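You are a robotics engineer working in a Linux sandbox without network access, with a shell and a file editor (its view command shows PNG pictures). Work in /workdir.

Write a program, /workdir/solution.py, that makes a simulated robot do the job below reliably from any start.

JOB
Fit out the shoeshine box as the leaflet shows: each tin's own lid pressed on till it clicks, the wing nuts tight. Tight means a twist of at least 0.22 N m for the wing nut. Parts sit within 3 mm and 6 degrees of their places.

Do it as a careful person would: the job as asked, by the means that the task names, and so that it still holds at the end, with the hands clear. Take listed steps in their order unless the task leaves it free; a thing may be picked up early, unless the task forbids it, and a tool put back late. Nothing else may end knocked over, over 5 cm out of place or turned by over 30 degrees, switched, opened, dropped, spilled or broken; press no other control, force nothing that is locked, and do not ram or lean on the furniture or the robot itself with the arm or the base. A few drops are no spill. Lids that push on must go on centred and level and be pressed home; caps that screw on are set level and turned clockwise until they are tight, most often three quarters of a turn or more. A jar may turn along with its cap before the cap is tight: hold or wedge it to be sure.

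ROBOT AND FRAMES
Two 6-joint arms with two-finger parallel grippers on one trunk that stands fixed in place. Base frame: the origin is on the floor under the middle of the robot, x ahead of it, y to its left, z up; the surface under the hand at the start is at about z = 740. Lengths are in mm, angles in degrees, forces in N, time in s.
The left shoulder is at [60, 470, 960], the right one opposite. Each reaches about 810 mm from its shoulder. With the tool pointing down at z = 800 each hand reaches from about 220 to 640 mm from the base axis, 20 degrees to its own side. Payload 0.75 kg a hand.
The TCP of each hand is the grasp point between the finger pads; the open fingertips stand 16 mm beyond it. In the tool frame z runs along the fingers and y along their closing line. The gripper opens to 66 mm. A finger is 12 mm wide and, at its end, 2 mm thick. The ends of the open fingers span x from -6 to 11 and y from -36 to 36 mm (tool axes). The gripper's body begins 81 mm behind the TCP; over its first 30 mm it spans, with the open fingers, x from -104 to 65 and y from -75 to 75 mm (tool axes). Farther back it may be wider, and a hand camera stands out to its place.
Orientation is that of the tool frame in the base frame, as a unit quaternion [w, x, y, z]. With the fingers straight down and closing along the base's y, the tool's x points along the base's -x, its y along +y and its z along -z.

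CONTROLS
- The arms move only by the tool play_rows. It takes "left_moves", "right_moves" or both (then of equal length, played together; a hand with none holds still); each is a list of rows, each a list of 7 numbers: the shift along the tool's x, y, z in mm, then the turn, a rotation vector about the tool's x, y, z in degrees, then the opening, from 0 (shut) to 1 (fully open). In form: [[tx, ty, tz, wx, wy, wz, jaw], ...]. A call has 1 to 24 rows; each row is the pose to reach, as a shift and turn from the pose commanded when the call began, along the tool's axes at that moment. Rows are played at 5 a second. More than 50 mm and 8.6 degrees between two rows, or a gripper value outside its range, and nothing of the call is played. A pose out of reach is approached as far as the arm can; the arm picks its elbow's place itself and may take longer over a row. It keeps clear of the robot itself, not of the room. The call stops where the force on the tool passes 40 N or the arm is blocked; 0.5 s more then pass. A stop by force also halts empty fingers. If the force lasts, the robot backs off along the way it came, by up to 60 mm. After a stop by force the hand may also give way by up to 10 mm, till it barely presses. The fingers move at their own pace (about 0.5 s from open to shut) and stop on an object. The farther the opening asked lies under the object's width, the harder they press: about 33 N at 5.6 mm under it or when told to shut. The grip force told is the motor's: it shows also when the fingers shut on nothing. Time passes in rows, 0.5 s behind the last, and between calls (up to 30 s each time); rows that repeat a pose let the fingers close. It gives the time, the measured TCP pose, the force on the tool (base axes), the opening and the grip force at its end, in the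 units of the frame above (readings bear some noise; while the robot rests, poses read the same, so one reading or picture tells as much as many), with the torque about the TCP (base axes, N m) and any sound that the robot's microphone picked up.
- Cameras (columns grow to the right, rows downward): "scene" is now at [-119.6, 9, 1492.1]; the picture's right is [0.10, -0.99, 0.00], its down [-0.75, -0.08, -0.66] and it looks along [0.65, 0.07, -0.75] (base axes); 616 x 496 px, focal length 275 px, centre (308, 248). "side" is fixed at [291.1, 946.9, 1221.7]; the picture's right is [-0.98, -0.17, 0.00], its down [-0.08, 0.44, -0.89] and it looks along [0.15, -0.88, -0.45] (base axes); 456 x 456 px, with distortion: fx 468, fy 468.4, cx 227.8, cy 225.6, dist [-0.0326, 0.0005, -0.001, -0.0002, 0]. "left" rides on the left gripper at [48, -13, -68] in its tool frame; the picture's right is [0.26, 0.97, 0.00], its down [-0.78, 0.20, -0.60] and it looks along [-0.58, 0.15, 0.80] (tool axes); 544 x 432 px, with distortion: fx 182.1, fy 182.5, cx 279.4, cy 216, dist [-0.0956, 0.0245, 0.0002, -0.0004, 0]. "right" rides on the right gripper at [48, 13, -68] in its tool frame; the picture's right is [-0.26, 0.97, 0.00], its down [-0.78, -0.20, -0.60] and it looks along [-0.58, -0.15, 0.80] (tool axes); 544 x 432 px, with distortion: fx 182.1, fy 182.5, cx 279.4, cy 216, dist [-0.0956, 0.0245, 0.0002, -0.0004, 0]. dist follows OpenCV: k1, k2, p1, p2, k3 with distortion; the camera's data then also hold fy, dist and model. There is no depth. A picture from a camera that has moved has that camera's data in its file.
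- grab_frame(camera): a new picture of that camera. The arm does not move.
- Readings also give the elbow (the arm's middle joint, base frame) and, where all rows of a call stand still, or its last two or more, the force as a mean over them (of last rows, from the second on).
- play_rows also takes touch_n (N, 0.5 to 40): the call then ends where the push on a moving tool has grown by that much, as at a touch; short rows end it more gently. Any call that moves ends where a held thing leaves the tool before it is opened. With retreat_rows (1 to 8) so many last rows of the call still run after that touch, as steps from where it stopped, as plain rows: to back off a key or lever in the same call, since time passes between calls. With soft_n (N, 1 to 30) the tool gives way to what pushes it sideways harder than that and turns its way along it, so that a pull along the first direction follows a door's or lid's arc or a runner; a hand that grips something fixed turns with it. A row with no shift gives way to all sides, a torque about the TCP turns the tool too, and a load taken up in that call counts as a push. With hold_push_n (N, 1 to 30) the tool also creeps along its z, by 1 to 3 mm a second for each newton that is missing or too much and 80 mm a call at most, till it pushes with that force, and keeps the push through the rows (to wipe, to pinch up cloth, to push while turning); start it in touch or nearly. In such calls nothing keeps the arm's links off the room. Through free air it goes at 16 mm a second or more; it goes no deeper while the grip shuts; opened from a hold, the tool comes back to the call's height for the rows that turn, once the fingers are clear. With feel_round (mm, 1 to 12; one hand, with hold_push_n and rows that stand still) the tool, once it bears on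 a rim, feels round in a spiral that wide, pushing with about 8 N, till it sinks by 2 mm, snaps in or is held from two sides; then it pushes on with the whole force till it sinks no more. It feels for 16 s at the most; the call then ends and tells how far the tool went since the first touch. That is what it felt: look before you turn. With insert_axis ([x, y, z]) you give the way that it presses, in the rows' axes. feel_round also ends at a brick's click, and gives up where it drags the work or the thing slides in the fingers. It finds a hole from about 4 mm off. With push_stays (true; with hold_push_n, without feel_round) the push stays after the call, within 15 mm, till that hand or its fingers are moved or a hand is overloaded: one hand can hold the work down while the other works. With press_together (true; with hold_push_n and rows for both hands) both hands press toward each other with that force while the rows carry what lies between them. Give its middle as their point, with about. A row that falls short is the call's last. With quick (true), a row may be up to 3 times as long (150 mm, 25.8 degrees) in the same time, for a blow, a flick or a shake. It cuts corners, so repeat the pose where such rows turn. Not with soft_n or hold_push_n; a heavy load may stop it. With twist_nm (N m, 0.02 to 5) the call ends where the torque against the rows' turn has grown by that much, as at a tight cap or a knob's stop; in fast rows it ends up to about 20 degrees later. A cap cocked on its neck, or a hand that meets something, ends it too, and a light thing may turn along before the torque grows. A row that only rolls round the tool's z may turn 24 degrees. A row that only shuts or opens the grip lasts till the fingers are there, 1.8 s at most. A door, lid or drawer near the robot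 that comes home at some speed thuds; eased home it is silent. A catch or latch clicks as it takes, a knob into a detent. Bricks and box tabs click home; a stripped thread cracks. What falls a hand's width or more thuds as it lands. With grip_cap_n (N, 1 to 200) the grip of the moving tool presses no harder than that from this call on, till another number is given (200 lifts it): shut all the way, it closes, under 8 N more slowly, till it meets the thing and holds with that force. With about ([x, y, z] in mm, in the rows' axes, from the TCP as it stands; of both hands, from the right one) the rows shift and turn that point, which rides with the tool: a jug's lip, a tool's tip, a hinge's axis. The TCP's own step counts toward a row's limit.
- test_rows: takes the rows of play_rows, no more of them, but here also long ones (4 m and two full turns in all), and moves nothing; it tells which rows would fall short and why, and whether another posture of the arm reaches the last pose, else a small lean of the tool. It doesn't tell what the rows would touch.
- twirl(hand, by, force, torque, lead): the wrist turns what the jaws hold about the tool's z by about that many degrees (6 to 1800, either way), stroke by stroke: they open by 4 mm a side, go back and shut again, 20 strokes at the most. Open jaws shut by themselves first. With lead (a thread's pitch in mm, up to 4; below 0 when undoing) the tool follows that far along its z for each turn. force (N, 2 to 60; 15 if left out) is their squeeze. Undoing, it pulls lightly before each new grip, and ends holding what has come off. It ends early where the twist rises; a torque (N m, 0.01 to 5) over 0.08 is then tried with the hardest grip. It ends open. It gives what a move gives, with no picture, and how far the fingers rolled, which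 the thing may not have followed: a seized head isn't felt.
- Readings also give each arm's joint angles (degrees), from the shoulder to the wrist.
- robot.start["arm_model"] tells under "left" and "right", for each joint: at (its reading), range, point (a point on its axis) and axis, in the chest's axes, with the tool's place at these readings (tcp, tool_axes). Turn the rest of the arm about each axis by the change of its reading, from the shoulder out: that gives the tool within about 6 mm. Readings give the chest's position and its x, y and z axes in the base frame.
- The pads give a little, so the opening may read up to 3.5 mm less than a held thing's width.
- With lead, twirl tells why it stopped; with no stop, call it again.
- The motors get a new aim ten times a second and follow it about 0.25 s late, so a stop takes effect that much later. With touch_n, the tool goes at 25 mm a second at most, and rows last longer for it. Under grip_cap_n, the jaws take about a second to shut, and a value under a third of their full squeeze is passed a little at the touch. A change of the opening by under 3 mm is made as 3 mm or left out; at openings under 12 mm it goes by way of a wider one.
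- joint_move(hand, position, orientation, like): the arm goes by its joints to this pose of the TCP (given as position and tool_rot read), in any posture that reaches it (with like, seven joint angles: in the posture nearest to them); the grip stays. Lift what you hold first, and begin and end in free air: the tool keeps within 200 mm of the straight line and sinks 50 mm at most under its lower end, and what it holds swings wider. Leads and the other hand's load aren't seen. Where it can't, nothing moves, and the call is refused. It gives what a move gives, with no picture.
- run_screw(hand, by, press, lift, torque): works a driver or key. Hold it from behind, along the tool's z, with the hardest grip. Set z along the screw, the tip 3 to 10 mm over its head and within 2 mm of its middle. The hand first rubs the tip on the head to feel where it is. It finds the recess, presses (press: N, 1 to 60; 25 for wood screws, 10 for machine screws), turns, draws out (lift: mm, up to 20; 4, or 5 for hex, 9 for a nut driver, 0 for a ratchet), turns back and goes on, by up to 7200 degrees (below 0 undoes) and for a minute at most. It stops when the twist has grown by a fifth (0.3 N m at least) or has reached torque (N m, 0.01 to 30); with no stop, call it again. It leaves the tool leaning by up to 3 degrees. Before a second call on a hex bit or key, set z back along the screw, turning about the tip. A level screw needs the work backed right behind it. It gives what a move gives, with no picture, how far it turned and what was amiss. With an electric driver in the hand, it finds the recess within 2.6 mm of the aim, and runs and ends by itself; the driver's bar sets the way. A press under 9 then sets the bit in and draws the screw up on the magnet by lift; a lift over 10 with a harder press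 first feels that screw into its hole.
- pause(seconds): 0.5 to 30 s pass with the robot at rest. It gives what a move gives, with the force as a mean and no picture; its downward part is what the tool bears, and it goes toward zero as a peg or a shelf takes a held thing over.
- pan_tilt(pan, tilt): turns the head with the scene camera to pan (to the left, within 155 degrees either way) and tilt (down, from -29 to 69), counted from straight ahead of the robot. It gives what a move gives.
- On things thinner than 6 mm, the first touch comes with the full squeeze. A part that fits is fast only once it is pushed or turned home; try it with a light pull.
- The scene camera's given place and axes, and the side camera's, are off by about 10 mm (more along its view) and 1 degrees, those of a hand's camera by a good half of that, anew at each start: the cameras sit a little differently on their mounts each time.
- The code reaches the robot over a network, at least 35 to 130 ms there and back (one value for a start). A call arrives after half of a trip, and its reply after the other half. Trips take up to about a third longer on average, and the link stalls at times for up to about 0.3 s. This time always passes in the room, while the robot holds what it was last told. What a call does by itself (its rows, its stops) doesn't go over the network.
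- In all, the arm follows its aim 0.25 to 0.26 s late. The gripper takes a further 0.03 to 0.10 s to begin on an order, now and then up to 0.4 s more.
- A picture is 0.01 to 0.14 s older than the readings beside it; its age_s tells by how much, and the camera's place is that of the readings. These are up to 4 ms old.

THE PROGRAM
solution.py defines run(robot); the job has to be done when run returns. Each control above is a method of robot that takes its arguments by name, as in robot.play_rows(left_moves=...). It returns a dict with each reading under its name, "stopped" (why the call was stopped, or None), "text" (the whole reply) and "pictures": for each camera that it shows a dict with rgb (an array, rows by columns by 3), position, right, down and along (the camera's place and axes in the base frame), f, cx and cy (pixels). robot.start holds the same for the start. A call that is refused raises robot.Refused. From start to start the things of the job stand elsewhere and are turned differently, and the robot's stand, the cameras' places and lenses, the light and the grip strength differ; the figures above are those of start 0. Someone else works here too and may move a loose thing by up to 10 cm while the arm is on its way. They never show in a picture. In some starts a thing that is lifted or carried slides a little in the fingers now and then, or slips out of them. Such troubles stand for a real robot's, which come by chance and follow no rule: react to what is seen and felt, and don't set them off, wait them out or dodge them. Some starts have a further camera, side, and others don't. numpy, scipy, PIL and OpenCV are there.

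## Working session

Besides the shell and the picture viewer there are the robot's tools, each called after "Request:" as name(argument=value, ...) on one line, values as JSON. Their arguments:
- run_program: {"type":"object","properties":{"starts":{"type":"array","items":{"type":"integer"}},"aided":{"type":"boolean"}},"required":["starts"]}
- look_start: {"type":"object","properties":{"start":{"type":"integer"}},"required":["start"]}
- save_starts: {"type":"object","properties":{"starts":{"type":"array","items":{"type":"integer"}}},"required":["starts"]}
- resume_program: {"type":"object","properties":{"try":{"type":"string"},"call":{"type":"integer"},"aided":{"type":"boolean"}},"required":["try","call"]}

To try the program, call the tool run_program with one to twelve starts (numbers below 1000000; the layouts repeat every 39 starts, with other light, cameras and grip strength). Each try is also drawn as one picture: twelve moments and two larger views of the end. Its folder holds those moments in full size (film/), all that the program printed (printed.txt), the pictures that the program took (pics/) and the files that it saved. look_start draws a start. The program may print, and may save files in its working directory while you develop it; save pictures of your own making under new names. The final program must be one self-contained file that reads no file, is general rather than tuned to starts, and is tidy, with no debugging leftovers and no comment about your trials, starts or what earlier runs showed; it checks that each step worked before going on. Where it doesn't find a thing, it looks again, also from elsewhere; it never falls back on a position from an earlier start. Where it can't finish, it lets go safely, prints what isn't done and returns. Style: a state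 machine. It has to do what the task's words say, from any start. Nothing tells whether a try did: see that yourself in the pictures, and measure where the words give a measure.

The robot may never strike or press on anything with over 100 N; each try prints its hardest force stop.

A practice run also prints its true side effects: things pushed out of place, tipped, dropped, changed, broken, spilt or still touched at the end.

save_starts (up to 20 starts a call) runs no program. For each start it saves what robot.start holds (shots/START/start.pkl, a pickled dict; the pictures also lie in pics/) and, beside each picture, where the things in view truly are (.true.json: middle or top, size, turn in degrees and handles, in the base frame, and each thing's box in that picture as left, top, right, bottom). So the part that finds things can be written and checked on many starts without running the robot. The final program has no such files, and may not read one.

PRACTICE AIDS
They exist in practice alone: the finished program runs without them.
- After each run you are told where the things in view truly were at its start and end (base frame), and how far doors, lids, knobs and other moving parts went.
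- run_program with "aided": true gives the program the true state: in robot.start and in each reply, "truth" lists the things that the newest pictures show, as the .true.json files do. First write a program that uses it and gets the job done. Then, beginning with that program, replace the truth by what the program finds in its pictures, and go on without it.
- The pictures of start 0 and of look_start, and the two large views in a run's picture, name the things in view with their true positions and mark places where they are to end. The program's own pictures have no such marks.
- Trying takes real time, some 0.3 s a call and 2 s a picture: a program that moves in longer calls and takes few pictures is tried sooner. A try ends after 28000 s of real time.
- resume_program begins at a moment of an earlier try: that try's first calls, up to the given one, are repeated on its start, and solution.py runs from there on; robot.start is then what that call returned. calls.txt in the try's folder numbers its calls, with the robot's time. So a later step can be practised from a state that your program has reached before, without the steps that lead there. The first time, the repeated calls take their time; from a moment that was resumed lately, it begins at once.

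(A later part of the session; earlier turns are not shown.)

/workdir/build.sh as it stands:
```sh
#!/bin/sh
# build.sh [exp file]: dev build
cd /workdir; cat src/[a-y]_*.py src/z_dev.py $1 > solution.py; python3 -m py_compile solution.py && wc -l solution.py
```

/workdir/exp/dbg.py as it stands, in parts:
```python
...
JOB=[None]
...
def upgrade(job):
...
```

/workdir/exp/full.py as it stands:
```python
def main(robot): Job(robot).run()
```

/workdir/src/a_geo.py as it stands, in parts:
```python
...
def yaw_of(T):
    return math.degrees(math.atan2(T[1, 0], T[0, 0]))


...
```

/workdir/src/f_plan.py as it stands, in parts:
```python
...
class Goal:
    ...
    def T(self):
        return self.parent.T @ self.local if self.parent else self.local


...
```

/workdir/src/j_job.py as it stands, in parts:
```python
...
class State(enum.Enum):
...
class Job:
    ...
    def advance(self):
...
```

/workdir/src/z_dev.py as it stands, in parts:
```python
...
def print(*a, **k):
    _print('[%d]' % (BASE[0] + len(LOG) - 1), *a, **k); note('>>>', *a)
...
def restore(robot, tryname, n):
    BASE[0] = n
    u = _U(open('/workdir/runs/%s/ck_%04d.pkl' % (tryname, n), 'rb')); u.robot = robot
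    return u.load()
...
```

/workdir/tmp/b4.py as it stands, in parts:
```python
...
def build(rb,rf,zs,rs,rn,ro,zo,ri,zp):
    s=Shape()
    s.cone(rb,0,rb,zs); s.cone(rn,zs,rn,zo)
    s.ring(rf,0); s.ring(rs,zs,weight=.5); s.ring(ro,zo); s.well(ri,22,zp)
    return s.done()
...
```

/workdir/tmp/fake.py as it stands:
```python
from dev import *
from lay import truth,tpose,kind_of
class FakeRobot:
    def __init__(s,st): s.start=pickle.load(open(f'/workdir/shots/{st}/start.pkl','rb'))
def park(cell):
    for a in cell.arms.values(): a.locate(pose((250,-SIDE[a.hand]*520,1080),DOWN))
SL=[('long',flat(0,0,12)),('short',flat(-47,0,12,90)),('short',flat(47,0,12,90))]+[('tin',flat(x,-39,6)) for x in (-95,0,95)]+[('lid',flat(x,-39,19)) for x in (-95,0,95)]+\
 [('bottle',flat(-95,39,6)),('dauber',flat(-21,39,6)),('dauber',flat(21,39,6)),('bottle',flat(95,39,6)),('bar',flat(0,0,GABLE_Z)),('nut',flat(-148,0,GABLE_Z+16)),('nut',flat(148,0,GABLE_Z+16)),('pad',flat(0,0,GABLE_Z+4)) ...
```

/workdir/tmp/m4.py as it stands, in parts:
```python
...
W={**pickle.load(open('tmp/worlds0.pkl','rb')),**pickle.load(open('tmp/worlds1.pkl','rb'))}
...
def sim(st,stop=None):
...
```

```bash
cd /workdir && cat > tmp/x1.py <<'E'
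from m4 import *
job=sim(0,True); 
W0=[(k,T[:3,3],yaw_of(T)) for k,c,T in W[0]]
for w in W0: print(w)
E
./py tmp/x1.py; cat tmp/v3.py
```

```text
('leaflet', array([665.48, -59.83, 740.  ]), 13.717058447203053)
('pad', array([ 393.79, -449.12,  747.63]), 0.49123623234037195)
('rest', array([ 439.71, -450.44,  740.  ]), -0.1816220441690762)
('nut', array([ 288.32, -351.72,  740.  ]), 96.98141412805151)
('nut', array([ 404.63, -278.08,  740.  ]), 44.82899076681725)
('table', array([581.02, -49.27, 740.  ]), -0.16536233637370665)
('box', array([513., -46., 740.]), -88.0)
('long', array([ 472., -276.,  746.]), 14.999999999999998)
('short', array([ 482., -317.,  746.]), 14.999999999999998)
('short', array([ 493., -358.,  746.]), 14.999999999999998)
('tin', array([451., 471., 740.]), -126.0)
('tin', array([297., 475., 740.]), 114.00000000000001)
('tin', array([361., 353., 740.]), -101.0)
('bottle', array([574., 324., 740.]), -12.0)
('bottle', array([484., 281., 740.]), 180.0)
('dauber', array([ 517., -557.,  740.]), 79.0)
('dauber', array([ 588., -537.,  740.]), -123.00000000000001)
('bar', array([301., -47., 740.]), 93.0)
('lid', array([508., 177., 740.]), 87.0)
('lid', array([707., 187., 740.]), 31.0)
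('lid', array([410., 194., 740.]), -174.0)
# top view of a checkpoint
from dev import *
def top(job,extra=()):
    im=np.full((760,1400,3),255,np.uint8)
    def px(p): return np.column_stack([700-p[:,1],950-p[:,0]]).astype(np.int32)
    for t in job.cell.things:
        if t.known:
            for s in t.shape.solids[:1 if t.kind=='table' else None]: cv2.polylines(im,[cv2.convexHull(px(at(t.T,np.array(s))))],True,(0,0,0))
            cv2.putText(im,t.name,tuple(px(t.T[:3,3][None])[0].tolist()),0,.5,(0,0,255))
    for shape,T in extra: cv2.polylines(im,[cv2.convexHull(px(at(T,shape.points)))],True,(255,0,0))
    for h in SIDE: cv2.circle(im,tuple(px(SHOULDER[h][None])[0].tolist()),560,(0,180,0))
    cv2.imwrite('tmp/a.png',cv2.resize(im,None,fx=.7,fy=.7,interpolation=cv2.INTER_AREA))
if __name__=='__main__':
    job=ck(sys.argv[1],int(sys.argv[2])); L=job.layout.landings()
    for l in L[:4]: print('%.1f'%l.cost,l.T[:2,3],yaw_of(l.T),[t.name for t in l.blockers])
    print(len(L),collections.Counter(tuple(t.name for t in l.blockers) for l in L).most_common(5))
    for a in job.cell.arms.values():
        p=job.planner.choose(a,job.layout.bar); print(a.hand,p and p.cost)
    top(job,[(job.box.shape,L[0].T)])
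```

```bash
cd /workdir && cat > exp/rs.py <<'E'
def main(robot):
    job=upgrade(restore(robot,*RS)); JOB[0]=job
    while job.state is not State.DONE and not STOP(job): job.state=job.advance()
E
cat > rs.sh <<'E'
#!/bin/bash
# rs.sh TRY CALL "stop-expression" [extra files]
echo "RS=('$1',$2); STOP=lambda job: ${3:-False}" > exp/_rs.py
./build.sh "exp/dbg.py exp/_rs.py exp/rs.py $4"
E
chmod +x rs.sh; ./rs.sh 036_start131 495 ; ls runs | tail -8; grep "==\|>>>" runs/036_start131/trace.txt | sed -n '/\[495/,$p' | head -60
```

```text
2952 solution.py
035_start124
035_start125
035_start126
035_start127
035_start128
036_start129
036_start130
036_start131
== [495-603] t888 cpu4 INSERT -> RECOVER 
== [603-604] t890 cpu0 RECOVER -> LOOK_OVER 
== [604-607] t899 cpu0 LOOK_OVER -> PLAN 
== [607-607] t899 cpu0 PLAN -> INSERT 
== [607-696] t984 cpu7 INSERT -> VERIFY 
== [696-697] t984 cpu0 VERIFY -> CHECK (1.3 -0.5 0.4) true in box (-21.2 38.8 5.0) tilt 0
== [697-697] t984 cpu0 CHECK -> LOOK_OVER 
== [697-700] t994 cpu0 LOOK_OVER -> PLAN 
== [700-700] t994 cpu0 PLAN -> APPROACH dauber at (518.5 -469.8 740.0) -> box right cost 1.3 lean 25 drop 0
== [700-702] t998 cpu0 APPROACH -> PICK 
== [702-709] t1004 cpu0 PICK -> INSERT 
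== [709-726] t1024 cpu1 INSERT -> VERIFY 
== [726-727] t1024 cpu0 VERIFY -> CHECK (1.4 -0.2 0.4) true in box (21.2 38.1 5.0) tilt 0
== [727-727] t1024 cpu0 CHECK -> LOOK_OVER 
== [727-730] t1032 cpu0 LOOK_OVER -> PLAN 
== [730-730] t1032 cpu0 PLAN -> APPROACH red-capped bottle at (591.4 195.6 740.0) -> box left cost 2.6 lean 35 drop 0
== [730-732] t1037 cpu0 APPROACH -> PICK 
== [732-739] t1044 cpu0 PICK -> INSERT 
== [739-752] t1060 cpu2 INSERT -> VERIFY 
== [752-753] t1060 cpu1 VERIFY -> CHECK (1.7 0.3 0.3) true in box (96.4 39.4 5.0) tilt 0
== [753-753] t1060 cpu0 CHECK -> LOOK_OVER 
== [753-756] t1068 cpu0 LOOK_OVER -> PLAN 
== [756-756] t1068 cpu0 PLAN -> APPROACH footrest bar at (696.3 525.2 740.0) -> box left cost 1.3 lean 25 drop 0
== [756-758] t1072 cpu0 APPROACH -> PICK 
== [758-765] t1080 cpu0 PICK -> INSERT 
>>> INSERT: the box is not where it was
== [765-767] t1085 cpu0 INSERT -> RECOVER 
== [767-768] t1087 cpu0 RECOVER -> LOOK_OVER 
== [768-770] t1092 cpu0 LOOK_OVER -> PLAN 
== [770-770] t1092 cpu0 PLAN -> INSERT 
>>> INSERT: the box is not where it was
== [770-772] t1098 cpu0 INSERT -> RECOVER 
== [772-773] t1100 cpu0 RECOVER -> LOOK_OVER 
== [773-775] t1105 cpu0 LOOK_OVER -> PLAN 
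== [775-775] t1105 cpu0 PLAN -> SET_DOWN 
== [775-784] t1117 cpu1 SET_DOWN -> LOOK_OVER (607.0 525.5 740.0) true [604.0, 525.0, 748.0] yaw 20.0 tilt 0
== [784-786] t1121 cpu0 LOOK_OVER -> PLAN 
== [786-786] t1121 cpu0 PLAN -> APPROACH footrest bar at (607.0 525.5 740.0) -> box left cost 0.3 lean 10 drop 0
== [786-788] t1126 cpu0 APPROACH -> PICK 
== [788-794] t1132 cpu0 PICK -> INSERT 
>>> INSERT: the box is not where it was
== [794-796] t1137 cpu0 INSERT -> RECOVER 
== [796-797] t1139 cpu0 RECOVER -> LOOK_OVER 
== [797-799] t1145 cpu0 LOOK_OVER -> PLAN 
== [799-799] t1145 cpu0 PLAN -> INSERT 
>>> INSERT: the box is not where it was
== [799-801] t1151 cpu0 INSERT -> RECOVER 
== [801-802] t1153 cpu0 RECOVER -> LOOK_OVER 
== [802-804] t1158 cpu0 LOOK_OVER -> PLAN 
== [804-804] t1158 cpu0 PLAN -> SET_DOWN 
== [804-813] t1171 cpu0 SET_DOWN -> LOOK_OVER (608.0 526.8 740.0) true [605.0, 527.0, 748.0] yaw 20.0 tilt 0
== [813-815] t1175 cpu0 LOOK_OVER -> PLAN 
== [815-815] t1175 cpu0 PLAN -> APPROACH footrest bar at (608.0 526.8 740.0) -> box left cost 0.3 lean 10 drop 0
== [815-817] t1179 cpu0 APPROACH -> PICK 
== [817-828] t1189 cpu0 PICK -> INSERT 
>>> INSERT: the box is not where it was
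== [828-830] t1195 cpu0 INSERT -> RECOVER 
== [830-831] t1197 cpu0 RECOVER -> LOOK_OVER 
== [831-833] t1202 cpu0 LOOK_OVER -> PLAN 
== [833-833] t1202 cpu0 PLAN -> INSERT 
```

Request:
resume_program(try="036_start131", call=495, aided=true)

```text
start 131: the program ran to its end; ended at 1484 s after 465 calls; force stops 0; side effects: none; picture: runs/037_start131/film.png
truly, at the start (base frame, mm): shoeshine box middle [573.0, -3.0, 815.0], turned -6.0 degrees; long divider middle [488.0, -224.0, 764.0], turned -3.0 degrees; short divider middle [486.0, -266.0, 764.0], turned -3.0 degrees; short divider middle [483.0, -308.0, 764.0], turned -3.0 degrees; small black polish tin middle [481.0, 541.0, 751.0], turned 72.0 degrees; small brown polish tin middle [630.0, 431.0, 751.0], turned -27.0 degrees; small neutral polish tin middle [488.0, 175.0, 751.0], turned 40.0 degrees; blue-capped bottle middle [679.0, 338.0, 784.0], turned 22.0 degrees; red-capped bottle middle [587.0, 196.0, 784.0], turned 165.0 degrees; round dauber middle [515.0, -469.0, 782.0], turned 142.0 degrees; round dauber middle [755.0, -240.0, 782.0], turned 13.0 degrees; footrest bar middle [359.0, -3.0, 748.0], turned -91.0 degrees; rubber-topped foot pad middle [605.0, -484.0, 756.0], turned 74.0 degrees; black tin lid middle [370.0, 405.0, 745.0], turned -99.0 degrees; brown tin lid middle [389.0, 223.0, 745.0], turned -151.0 degrees; neutral tin lid middle [500.0, 301.0, 745.0], turned 83.0 degrees
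truly, at the end (base frame, mm): shoeshine box middle [431.0, 29.0, 815.0], turned -83.0 degrees; long divider middle [431.0, 29.0, 770.0], turned 97.0 degrees; short divider middle [426.0, 76.0, 770.0], turned 7.0 degrees; short divider middle [437.0, -18.0, 770.0], turned -173.0 degrees; small black polish tin middle [380.0, 119.0, 756.0], turned -70.0 degrees; small brown polish tin middle [393.0, 24.0, 756.0], turned -160.0 degrees; small neutral polish tin middle [404.0, -71.0, 756.0], turned -35.0 degrees; blue-capped bottle middle [458.0, 129.0, 789.0], turned 40.0 degrees; red-capped bottle middle [480.0, -62.0, 789.0], turned 106.0 degrees; round dauber middle [472.0, 12.0, 787.0], turned 145.0 degrees; round dauber middle [467.0, 54.0, 787.0], turned -13.0 degrees; footrest bar middle [430.0, 30.0, 870.0], turned -83.0 degrees; rubber-topped foot pad middle [430.0, 29.0, 878.0], turned 97.0 degrees; black tin lid middle [380.0, 119.0, 764.0], turned -134.0 degrees; brown tin lid middle [393.0, 24.0, 764.0], turned 34.0 degrees; neutral tin lid middle [404.0, -71.0, 764.0], turned 120.0 degrees
[960] the box is fitted out
[960] calls 466 real 691 cpu 26
```

```bash
cd /workdir && cut -c1-170 runs/037_start131/trace.txt | grep -v "LOOK_OVER -> PLAN $\|APPROACH -> PICK\|PICK -> " | head -150
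```

```text
[498]   look r box 0.91/188 dauber 0.68/43 d (-0.1 -0.2 0.0 0.1 0.5 0.0) seat (2.3 1.5 46.9) tilt 0.7 w20.4
[500]   look r box 0.84/136 dauber 0.78/35 d (-0.0 0.1 0.0 0.2 0.0 0.0) seat (0.4 -0.6 16.1) tilt 0.4 w20.4
[503]   look r box 0.82/113 dauber 0.75/30 d (-0.1 0.1 -0.0 0.1 0.0 0.0) seat (-0.6 0.4 9.3) tilt 0.2 w20.4
[504]   look l box 0.78/228 dauber 0.76/13W d (2.5 -0.0 1.5 -0.7 -1.5 -0.0) seat (-0.8 3.0 10.8) tilt 1.6 w65.6
[511]   look r box 0.82/118 dauber 0.79/28 d (-0.1 -0.1 -1.2 0.7 0.1 0.0) seat (0.8 1.3 5.1) tilt 0.5 w20.4
[512]   look l box 0.80/228 dauber 0.86/10 d (0.1 -0.0 -0.0 -0.1 0.5 0.0) seat (0.8 1.4 5.1) tilt 0.5 w65.6
[514]   look r box 0.82/133 dauber 0.79/33 d (-0.2 0.1 -0.0 0.2 -1.1 0.0) seat (-1.4 -0.2 12.5) tilt 0.9 w20.4
[515]   look l box 0.80/228 dauber 0.83/13W d (1.5 -0.1 1.8 -0.8 -0.5 0.0) seat (-1.6 1.3 14.3) tilt 1.2 w65.6
[522]   look r box 0.75/105 dauber 0.74/24 d (0.1 -0.1 -1.7 0.6 0.2 0.0) seat (-1.2 0.4 -1.0) tilt 0.6 w20.4
[523]   look l box 0.79/221 dauber 0.77/10 d (-0.1 -0.0 0.1 -0.1 0.3 0.0) seat (-1.2 0.2 -0.9) tilt 0.6 w65.6
== [495-527] t831 cpu2 INSERT -> VERIFY 
[528]   look r box 0.88/175 d (-0.0 0.1 0.0 -0.0 0.0 -0.0)  w45.6
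[528]   verify dauber 0.90 0.96 d (-0.4 -1.7 -0.6 0.5 0.3 0.0)
== [527-528] t831 cpu0 VERIFY -> CHECK (1.7 -0.6 0.6) true in box (-21.3 37.8 5.0) tilt 0
== [528-528] t831 cpu0 CHECK -> LOOK_OVER 
== [531-531] t840 cpu0 PLAN -> APPROACH dauber at (518.5 -469.8 740.0) -> box right cost 1.3 lean 25 drop 0
[533]   look r dauber 0.78/54 d (-0.0 -0.4 -0.0 0.0 -0.0 -0.0)  w45.6
[535]   look r dauber 0.80/57 d (0.1 -0.2 -0.0 0.0 -0.0 -0.0)  w45.6
[540]   look r dauber 0.80/50 d (1.7 -0.7 0.5 0.2 -2.0 -0.0)  w20.7
[542]   look r box 0.81/275 dauber 0.82/50 d (0.3 0.2 -0.1 0.1 -0.1 -0.0) seat (0.5 1.0 45.1) tilt 0.1 w20.7
[544]   look r box 0.83/210 dauber 0.82/50 d (0.1 0.1 -0.0 0.1 -0.0 -0.0) seat (-0.4 2.2 18.0) tilt 0.2 w20.7
[548]   look r box 0.81/189 dauber 0.79/51 d (0.0 0.1 0.1 0.0 -0.1 -0.0) seat (2.3 1.0 9.6) tilt 0.4 w20.7
[549]   look l box 0.77/151 dauber 0.67/19 d (0.1 -0.0 -0.5 0.0 1.2 -0.0) seat (2.2 1.1 9.0) tilt 1.6 w65.6
[557]   look r box 0.83/178 dauber 0.80/45 d (0.0 0.1 0.5 0.1 -1.2 0.0) seat (-0.5 -0.0 1.1) tilt 1.1 w20.7
[558]   look l box 0.79/149 dauber 0.61/14 d (-0.1 0.1 -0.2 -0.1 -0.5 0.0) seat (-0.4 -0.0 0.9) tilt 1.5 w65.6
== [540-563] t885 cpu1 INSERT -> VERIFY 
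[564]   look r box 0.83/218 d (0.0 0.1 -0.0 -0.0 -0.0 0.0)  w44.5
[564]   verify dauber 1.04 1.06 d (0.7 -1.3 -0.1 0.1 0.3 -0.0)
== [563-564] t885 cpu0 VERIFY -> CHECK (1.5 -0.1 0.3) true in box (21.2 38.1 5.0) tilt 0
== [564-564] t885 cpu0 CHECK -> LOOK_OVER 
== [567-567] t892 cpu0 PLAN -> APPROACH red-capped bottle at (591.4 195.6 740.0) -> box left cost 2.6 lean 35 drop 0
[569]   look l box - bottle 0.74/78 d (0.1 0.1 0.0 0.0 0.0 -0.0)  w47.6
[571]   look l bottle 0.74/78 d (0.0 -0.0 0.0 0.0 0.0 -0.0)  w47.6
[576]   look l bottle 0.76/70 d (-0.0 -0.0 -0.5 0.2 0.4 0.0)  w25.8
[578]   look l box 0.75/137 bottle 0.78/70 d (-0.1 -0.1 0.1 -0.1 -0.1 -0.0) seat (3.2 -1.5 46.5) tilt 0.3 w25.8
[580]   look l box 0.77/90 bottle 0.77/71 d (0.0 -0.1 0.1 0.0 -0.1 -0.0) seat (-2.5 2.9 20.0) tilt 0.2 w25.8
[582]   look l box 0.77/93 bottle 0.77/71 d (0.0 -0.0 -0.0 -0.0 0.0 -0.0) seat (-1.1 0.6 11.6) tilt 0.2 w25.8
[590]   look l box 0.71/105 bottle 0.74/64 d (0.1 -0.0 0.0 -0.1 -0.2 -0.0) seat (0.8 -0.6 1.3) tilt 0.2 w25.8
== [576-593] t924 cpu1 INSERT -> VERIFY 
[594]   look l box 0.76/129 d (-0.2 0.1 -0.0 -0.0 -0.0 -0.0)  w47.9
[594]   verify bottle 0.91 0.91 d (1.4 -0.4 0.3 -0.0 0.3 -0.0)
== [593-594] t924 cpu0 VERIFY -> CHECK (1.5 0.3 0.3) true in box (96.2 38.4 5.0) tilt 0
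== [594-594] t924 cpu0 CHECK -> LOOK_OVER 
== [597-597] t931 cpu0 PLAN -> APPROACH footrest bar at (696.3 525.2 740.0) -> box left cost 1.3 lean 25 drop 0
[599]   look l bar 0.84/96 d (-0.2 0.1 0.0 0.0 0.0 -0.1)  w66.0
[601]   look l bar 0.81/93 d (-0.0 0.0 -0.0 -0.0 -0.0 0.0)  w66.0
[605]   look l bar 0.76/89 d (0.2 -0.1 0.5 -1.2 -0.0 -0.1)  w53.4
[607]   look l box - bar 0.70/88 d (0.0 0.0 0.0 0.0 0.0 0.0) seat (1.7 -0.2 47.3) tilt 1.1 w53.4
[609]   look l box - bar 0.73/88 d (-0.1 0.0 -0.0 0.0 0.0 0.1) seat (1.1 0.1 47.6) tilt 1.1 w53.4
[610]   look r box 0.77/96 bar 0.83/74 d (-0.1 -0.0 0.0 0.4 -0.4 -0.2) seat (0.8 0.7 47.7) tilt 1.1 w65.6
[612]   look l box - bar 0.74/90 d (-0.3 -0.0 -0.0 0.3 0.3 0.2) seat (-1.8 2.3 38.3) tilt 0.5 w53.4
[613]   look r box 0.75/95 bar 0.90/83 d (0.3 -0.0 -0.3 0.1 0.1 -0.0) seat (-1.4 2.4 37.8) tilt 0.6 w65.6
[615]   look l box - bar 0.75/90 d (-0.3 0.0 0.3 -0.0 -0.1 0.0) seat (-0.7 -0.9 33.3) tilt 0.1 w53.4
[616]   look r box 0.78/89 bar 0.89/83 d (0.2 -0.0 -0.1 -0.2 -0.1 -0.1) seat (-0.5 -1.0 33.2) tilt 0.3 w65.6
[624]   look l box 0.89/5 bar 0.74/85 d (-0.1 0.0 0.1 0.1 0.1 0.1) seat (-0.8 -0.8 1.2) tilt 0.2 w53.4
[625]   look r box 0.81/126 bar 0.87/83 d (0.4 -0.1 0.1 -0.1 0.2 -0.0) seat (-0.5 -0.8 1.4) tilt 0.2 w65.6
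== [605-629] t973 cpu2 INSERT -> VERIFY 
[630]   look l box 0.79/191 d (0.1 0.1 -0.0 -0.0 0.0 -0.0)  w66.0
[633]   look l box 0.71/147 bar 0.85/103 d (-0.7 -0.4 0.2 0.0 0.0 0.1) seat (-0.7 -0.4 0.2) tilt 0.1 w66.0
[633]   verify bar 0.81 0.82 0.88 0.88 d (-0.7 -0.5 0.2 -0.0 -0.0 0.0)
== [629-633] t980 cpu1 VERIFY -> CHECK (0.9 0.2 0.0) true in box (-1.3 -1.8 122.0) tilt 0
== [633-633] t980 cpu0 CHECK -> LOOK_OVER 
== [635-635] t986 cpu7 PLAN -> APPROACH wing nut at (296.4 -120.1 740.0) -> (590.0 540.0 740.0) left cost 6.8 lean 25 drop 0
[638]   look l box 0.60/117 bar 0.82/13 nut 0.84/53 d (-0.1 0.0 -0.0 -0.0 0.0 -0.1)  w29.9
[640]   look l nut 0.79/56 d (0.0 0.0 -0.0 -0.0 0.0 0.0)  w29.9
[645]   look l nut 0.60/52 d (-0.8 -0.1 0.9 1.8 -1.2 0.2)  w14.6
[648]   look l nut 0.56/53 d (-0.0 0.1 0.1 0.2 -0.3 0.0)  w14.6
[650]   look l nut 0.57/53 d (-0.1 0.1 0.1 0.2 0.2 -0.1)  w14.6
[655]   look l nut 0.81/53 d (1.0 -0.4 -0.0 0.0 0.0 -7.8)  w30.6
== [645-655] t1026 cpu0 SET_DOWN -> LOOK_OVER (591.6 540.1 740.0) 
== [657-657] t1030 cpu0 PLAN -> APPROACH wing nut at (591.6 540.1 740.0) -> box left cost 1.1 lean 0 drop 0
[659]   look l nut 0.84/51 d (-0.2 0.0 -0.0 0.0 0.0 -0.1)  w30.6
[661]   look l nut 0.81/56 d (-0.2 -0.1 0.0 0.0 0.0 -0.1)  w30.6
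[666]   look l nut 0.79/57 d (-0.1 0.8 1.6 0.4 -0.4 -0.1)  w16.0
[668]   look l box 0.74/156 bar 0.88/36 nut 0.83/57 d (-0.3 0.0 -0.9 0.5 0.9 0.3) seat (-0.8 -0.5 45.2) tilt 0.9 w15.6
[670]   look l box 0.89/113 bar 0.90/28 nut 0.85/57 d (-0.0 -0.0 -0.3 0.0 0.8 0.2) seat (0.9 0.7 23.5) tilt 0.7 w15.6
[672]   look l box 0.90/80 bar 0.89/27 nut 0.84/57 d (-0.0 0.0 -0.1 -0.0 0.5 0.1) seat (0.5 0.8 14.1) tilt 0.4 w15.6
[679]    !! play_rows stopped in row 2 (left hand): it sank and bears again, or is held from two sides; the commanded pose is now the measured one ['the left tool went si
[680]   look l box 0.89/79 bar 0.72/27 nut 0.85/54 d (0.3 -0.1 -0.1 -0.0 0.6 0.4) seat (0.6 0.5 6.8) tilt 0.9 w15.3
[688]   look l box 0.80/199 bar 0.59/120 nut 0.77/52 d (-0.2 -0.1 -0.7 -0.1 -0.0 4.0) seat (-0.2 0.2 5.9) tilt 0.1 w30.3
== [666-688] t1074 cpu1 INSERT -> VERIFY 
== [688-688] t1074 cpu0 VERIFY -> SCREW (0.2 5.9 0.1) 
[691]   look l box 0.82/85 bar 0.88/88 nut 0.75/55 d (0.1 0.2 -0.2 -0.1 -0.0 -0.1) seat (0.1 0.2 5.7) tilt 0.1 w50.3
[698]   look l box 0.81/77 bar 0.84/78 nut 0.77/61 d (-0.0 0.0 0.1 -0.1 -0.0 -15.5) seat (0.1 0.2 5.3) tilt 0.0 w50.3
[706]   look l box 0.81/98 bar 0.85/78 nut 0.72/60 d (-0.1 0.1 0.1 -0.1 -0.0 -16.9) seat (0.1 0.3 4.9) tilt 0.1 w50.7
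[713]   look l box 0.81/144 bar 0.84/74 nut 0.70/61 d (0.0 -0.0 -0.2 0.0 0.0 -15.7) seat (0.1 0.3 4.2) tilt 0.2 w50.7
[720]   look l box 0.78/153 bar 0.85/73 nut 0.74/61 d (-0.0 -0.0 0.0 0.0 0.0 -15.9) seat (0.1 0.3 3.8) tilt 0.1 w50.7
[730]   look l box 0.79/142 bar 0.86/73 nut 0.70/61 d (-0.1 0.0 -0.0 -0.1 -0.0 -10.9) seat (0.1 0.3 3.3) tilt 0.1 w49.6
[738]   look l box 0.78/108 bar 0.87/76 nut 0.70/60 d (-0.2 0.2 0.2 -0.0 0.0 -14.7) seat (0.2 0.6 3.0) tilt 0.1 w49.6
[747]   look l box 0.82/125 bar 0.87/74 nut 0.76/60 d (0.1 0.0 -0.1 0.0 -0.0 -11.8) seat (0.1 0.6 2.4) tilt 0.1 w49.6
[754]   look l box 0.78/105W bar 0.85/79 nut 0.74/59 d (0.1 -0.1 0.1 0.0 0.1 -6.4) seat (0.1 0.5 2.0) tilt 0.1 w49.6
[761]   look l box 0.81/92 bar 0.86/78 nut 0.73/60 d (0.1 -0.1 0.1 -0.0 0.0 -16.7) seat (0.1 0.6 1.6) tilt 0.1 w49.6
[768]   look l box 0.81/125 bar 0.83/74 nut 0.70/54 d (-0.1 0.0 0.0 0.0 -0.0 -11.6) seat (0.1 0.7 1.2) tilt 0.1 w49.6
[774]    !! play_rows stopped in row 14 (left hand): the torque grew by the amount asked; the commanded pose is now the measured one ['stopped in row 14 (left hand): the 
[789]   tighten idle -0.07 from -0.00 to -0.48 in -15 deg True
[793]   look l box 0.81/183 bar 0.75/63 nut 0.78/42 d (0.1 -0.2 -0.4 0.0 0.0 -5.2) seat (-0.0 1.0 0.5) tilt 0.0 w49.6
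== [688-793] t1237 cpu2 SCREW -> LOOK_OVER (413.9 172.3 878.2) 
== [795-795] t1242 cpu0 PLAN -> APPROACH wing nut at (318.4 -251.8 740.0) -> box right cost 2.0 lean 0 drop 0
[797]   look r box 0.83/86 bar 0.93/29 nut 0.83/46 d (-0.2 0.0 0.0 -0.0 0.0 0.3)  w30.6
[799]   look r nut 0.82/52 d (0.1 -0.0 0.0 -0.0 0.0 0.1)  w30.6
[803]   look r nut 0.82/51 d (0.3 -0.2 0.5 0.6 -0.6 0.2)  w16.0
[806]   look r box 0.75/216 bar 0.92/137 nut 0.87/51 d (0.2 -0.1 -0.2 0.0 0.1 0.1) seat (1.0 -0.2 44.6) tilt 0.2 w16.0
[808]   look r box 0.74/191 bar 0.93/126 nut 0.88/51 d (0.1 0.0 -0.1 0.2 -0.0 0.1) seat (-1.1 1.4 24.9) tilt 0.2 w16.0
[810]   look r box 0.74/190 bar 0.93/120 nut 0.83/51 d (-0.0 0.0 0.0 -0.1 -0.0 0.1) seat (-0.4 0.5 17.3) tilt 0.1 w16.0
[818]   look r box 0.75/199 bar 0.80/117 nut 0.85/51 d (-0.1 0.0 -0.1 0.3 -0.3 -0.1) seat (0.2 0.3 6.9) tilt 0.5 w16.0
[826]   look r box 0.81/163 bar 0.94/35 nut 0.85/48 d (0.0 0.1 -0.3 -0.0 0.0 1.6) seat (-0.0 0.1 6.0) tilt 0.0 w30.9
== [803-826] t1286 cpu2 INSERT -> VERIFY 
== [826-826] t1286 cpu0 VERIFY -> SCREW (0.1 6.0 0.0) 
[829]   look r box 0.84/220 bar 0.84/99 nut 0.88/51 d (0.1 -0.1 -0.3 0.1 -0.1 0.2) seat (0.1 0.1 5.7) tilt 0.1 w49.6
[837]   look r box 0.83/197 bar 0.80/95 nut 0.88/56 d (-0.0 0.0 -0.0 0.1 -0.1 -18.2) seat (0.2 0.1 5.2) tilt 0.0 w49.6
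[845]   look r box 0.88/136 bar 0.86/75 nut 0.84/56 d (0.1 -0.0 -0.0 -0.0 -0.0 -12.5) seat (0.2 0.1 4.7) tilt 0.0 w49.6
[853]   look r box 0.89/135 bar 0.84/72 nut 0.88/57 d (-0.0 0.0 0.1 0.1 0.0 -15.9) seat (0.3 0.1 4.3) tilt 0.1 w49.6
[860]   look r box 0.87/139 bar 0.84/76 nut 0.88/56 d (0.0 0.0 -0.1 0.1 0.0 -17.5) seat (0.3 0.1 3.7) tilt 0.1 w49.6
[867]   look r box 0.88/140 bar 0.84/71 nut 0.81/59 d (0.0 -0.0 0.1 -0.1 0.0 -14.4) seat (0.3 0.1 3.4) tilt 0.0 w50.0
[876]   look r box 0.90/133 bar 0.85/74 nut 0.85/56 d (0.0 -0.1 -0.1 0.1 -0.0 -10.3) seat (0.3 0.1 2.7) tilt 0.1 w50.0
[887]   look r box 0.88/128 bar 0.86/71 nut 0.85/57 d (-0.0 0.0 0.1 -0.0 0.0 -15.0) seat (0.4 0.1 2.3) tilt 0.2 w50.0
[894]   look r box 0.87/141 bar 0.82/75 nut 0.88/56 d (-0.0 -0.0 -0.0 0.0 0.0 -13.8) seat (0.4 0.1 1.9) tilt 0.2 w50.0
[902]   look r box 0.73/157 bar 0.86/73 nut 0.87/58 d (0.0 -0.5 0.2 0.1 -0.0 -11.7) seat (0.2 0.5 1.6) tilt 0.1 w50.0
[909]   look r box 0.81/163 bar 0.86/71 nut 0.87/50 d (0.0 0.1 -0.2 0.0 0.0 -13.8) seat (0.2 0.6 0.9) tilt 0.2 w50.0
[915]    !! play_rows stopped in row 14 (right hand): the torque grew by the amount asked; the commanded pose is now the measured one ['stopped in row 14 (right hand): th
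[925]   tighten idle -0.03 from -0.03 to -0.48 in 12 deg True
[926]    !! play_rows stopped in row 1 (right hand): the held thing left the tool; the commanded pose is now the measured one ['stopped in row 1 (right hand): the held th
[929]   look r box 0.86/134 bar 0.87/42 nut 0.76/39 d (0.0 -0.1 -0.1 0.0 0.0 -6.6) seat (0.1 0.6 0.5) tilt 0.2 w50.3
== [826-929] t1440 cpu2 SCREW -> LOOK_OVER (450.8 -120.0 878.1) 
== [931-931] t1445 cpu0 PLAN -> APPROACH foot pad at (609.1 -484.5 743.5) -> box right cost 3.1 lean 30 drop 0
[933]   look r pad 0.78/58 d (0.0 0.2 0.1 -0.3 -0.0 0.0)  w66.0
[935]   look r pad 0.80/58 d (-0.0 -0.0 -0.0 -0.3 -0.3 0.0)  w66.0
[940]   look r pad 0.82/58 d (0.2 1.3 0.5 -0.8 -0.1 -0.3)  w55.1
[942]   look r box 0.87/129 bar 0.91/28 pad 0.90/56W d (-0.1 0.2 -5.8 0.7 -0.7 0.1) seat (1.3 -6.0 31.4) tilt 1.8 w55.1
[944]   look r box 0.86/179 bar 0.91/33 pad 0.93/56 d (0.1 0.0 0.0 0.1 0.1 -0.0) seat (2.3 4.2 31.0) tilt 0.6 w55.1
[946]   look r box 0.85/236 bar 0.93/36 pad 0.77/56 d (-0.5 -0.0 0.1 0.0 -1.0 -0.1) seat (-1.2 2.7 19.6) tilt 0.8 w55.1
[953]   look r box 0.85/237 bar 0.89/39 pad 0.80/56 d (0.7 0.1 -0.1 0.1 1.2 0.1) seat (-0.8 -0.7 0.5) tilt 1.5 w55.1
== [940-956] t1477 cpu1 INSERT -> VERIFY 
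[957]   look r box 0.86/322 d (-0.2 0.1 0.0 -0.0 -0.0 0.0)  w66.0
[957]   verify pad 0.97 0.99 d (-0.1 -0.4 -0.4 0.0 0.0 0.2)
== [956-957] t1477 cpu0 VERIFY -> CHECK (0.4 -0.4 0.0) true in box (-0.1 -1.0 126.0) tilt 0
== [957-957] t1477 cpu0 CHECK -> LOOK_OVER 
== [960-960] t1483 cpu0 PLAN -> FINISH 
>>> the box is fitted out
== [960-960] t1483 cpu0 FINISH -> DONE 
>>> calls 466 real 691 cpu 26
```

```bash
cd /workdir && cp -r src src_bak11 && rm -rf src_bak7 src_bak8
./build.sh "exp/dbg.py exp/full.py"
```

```text
2949 solution.py
```

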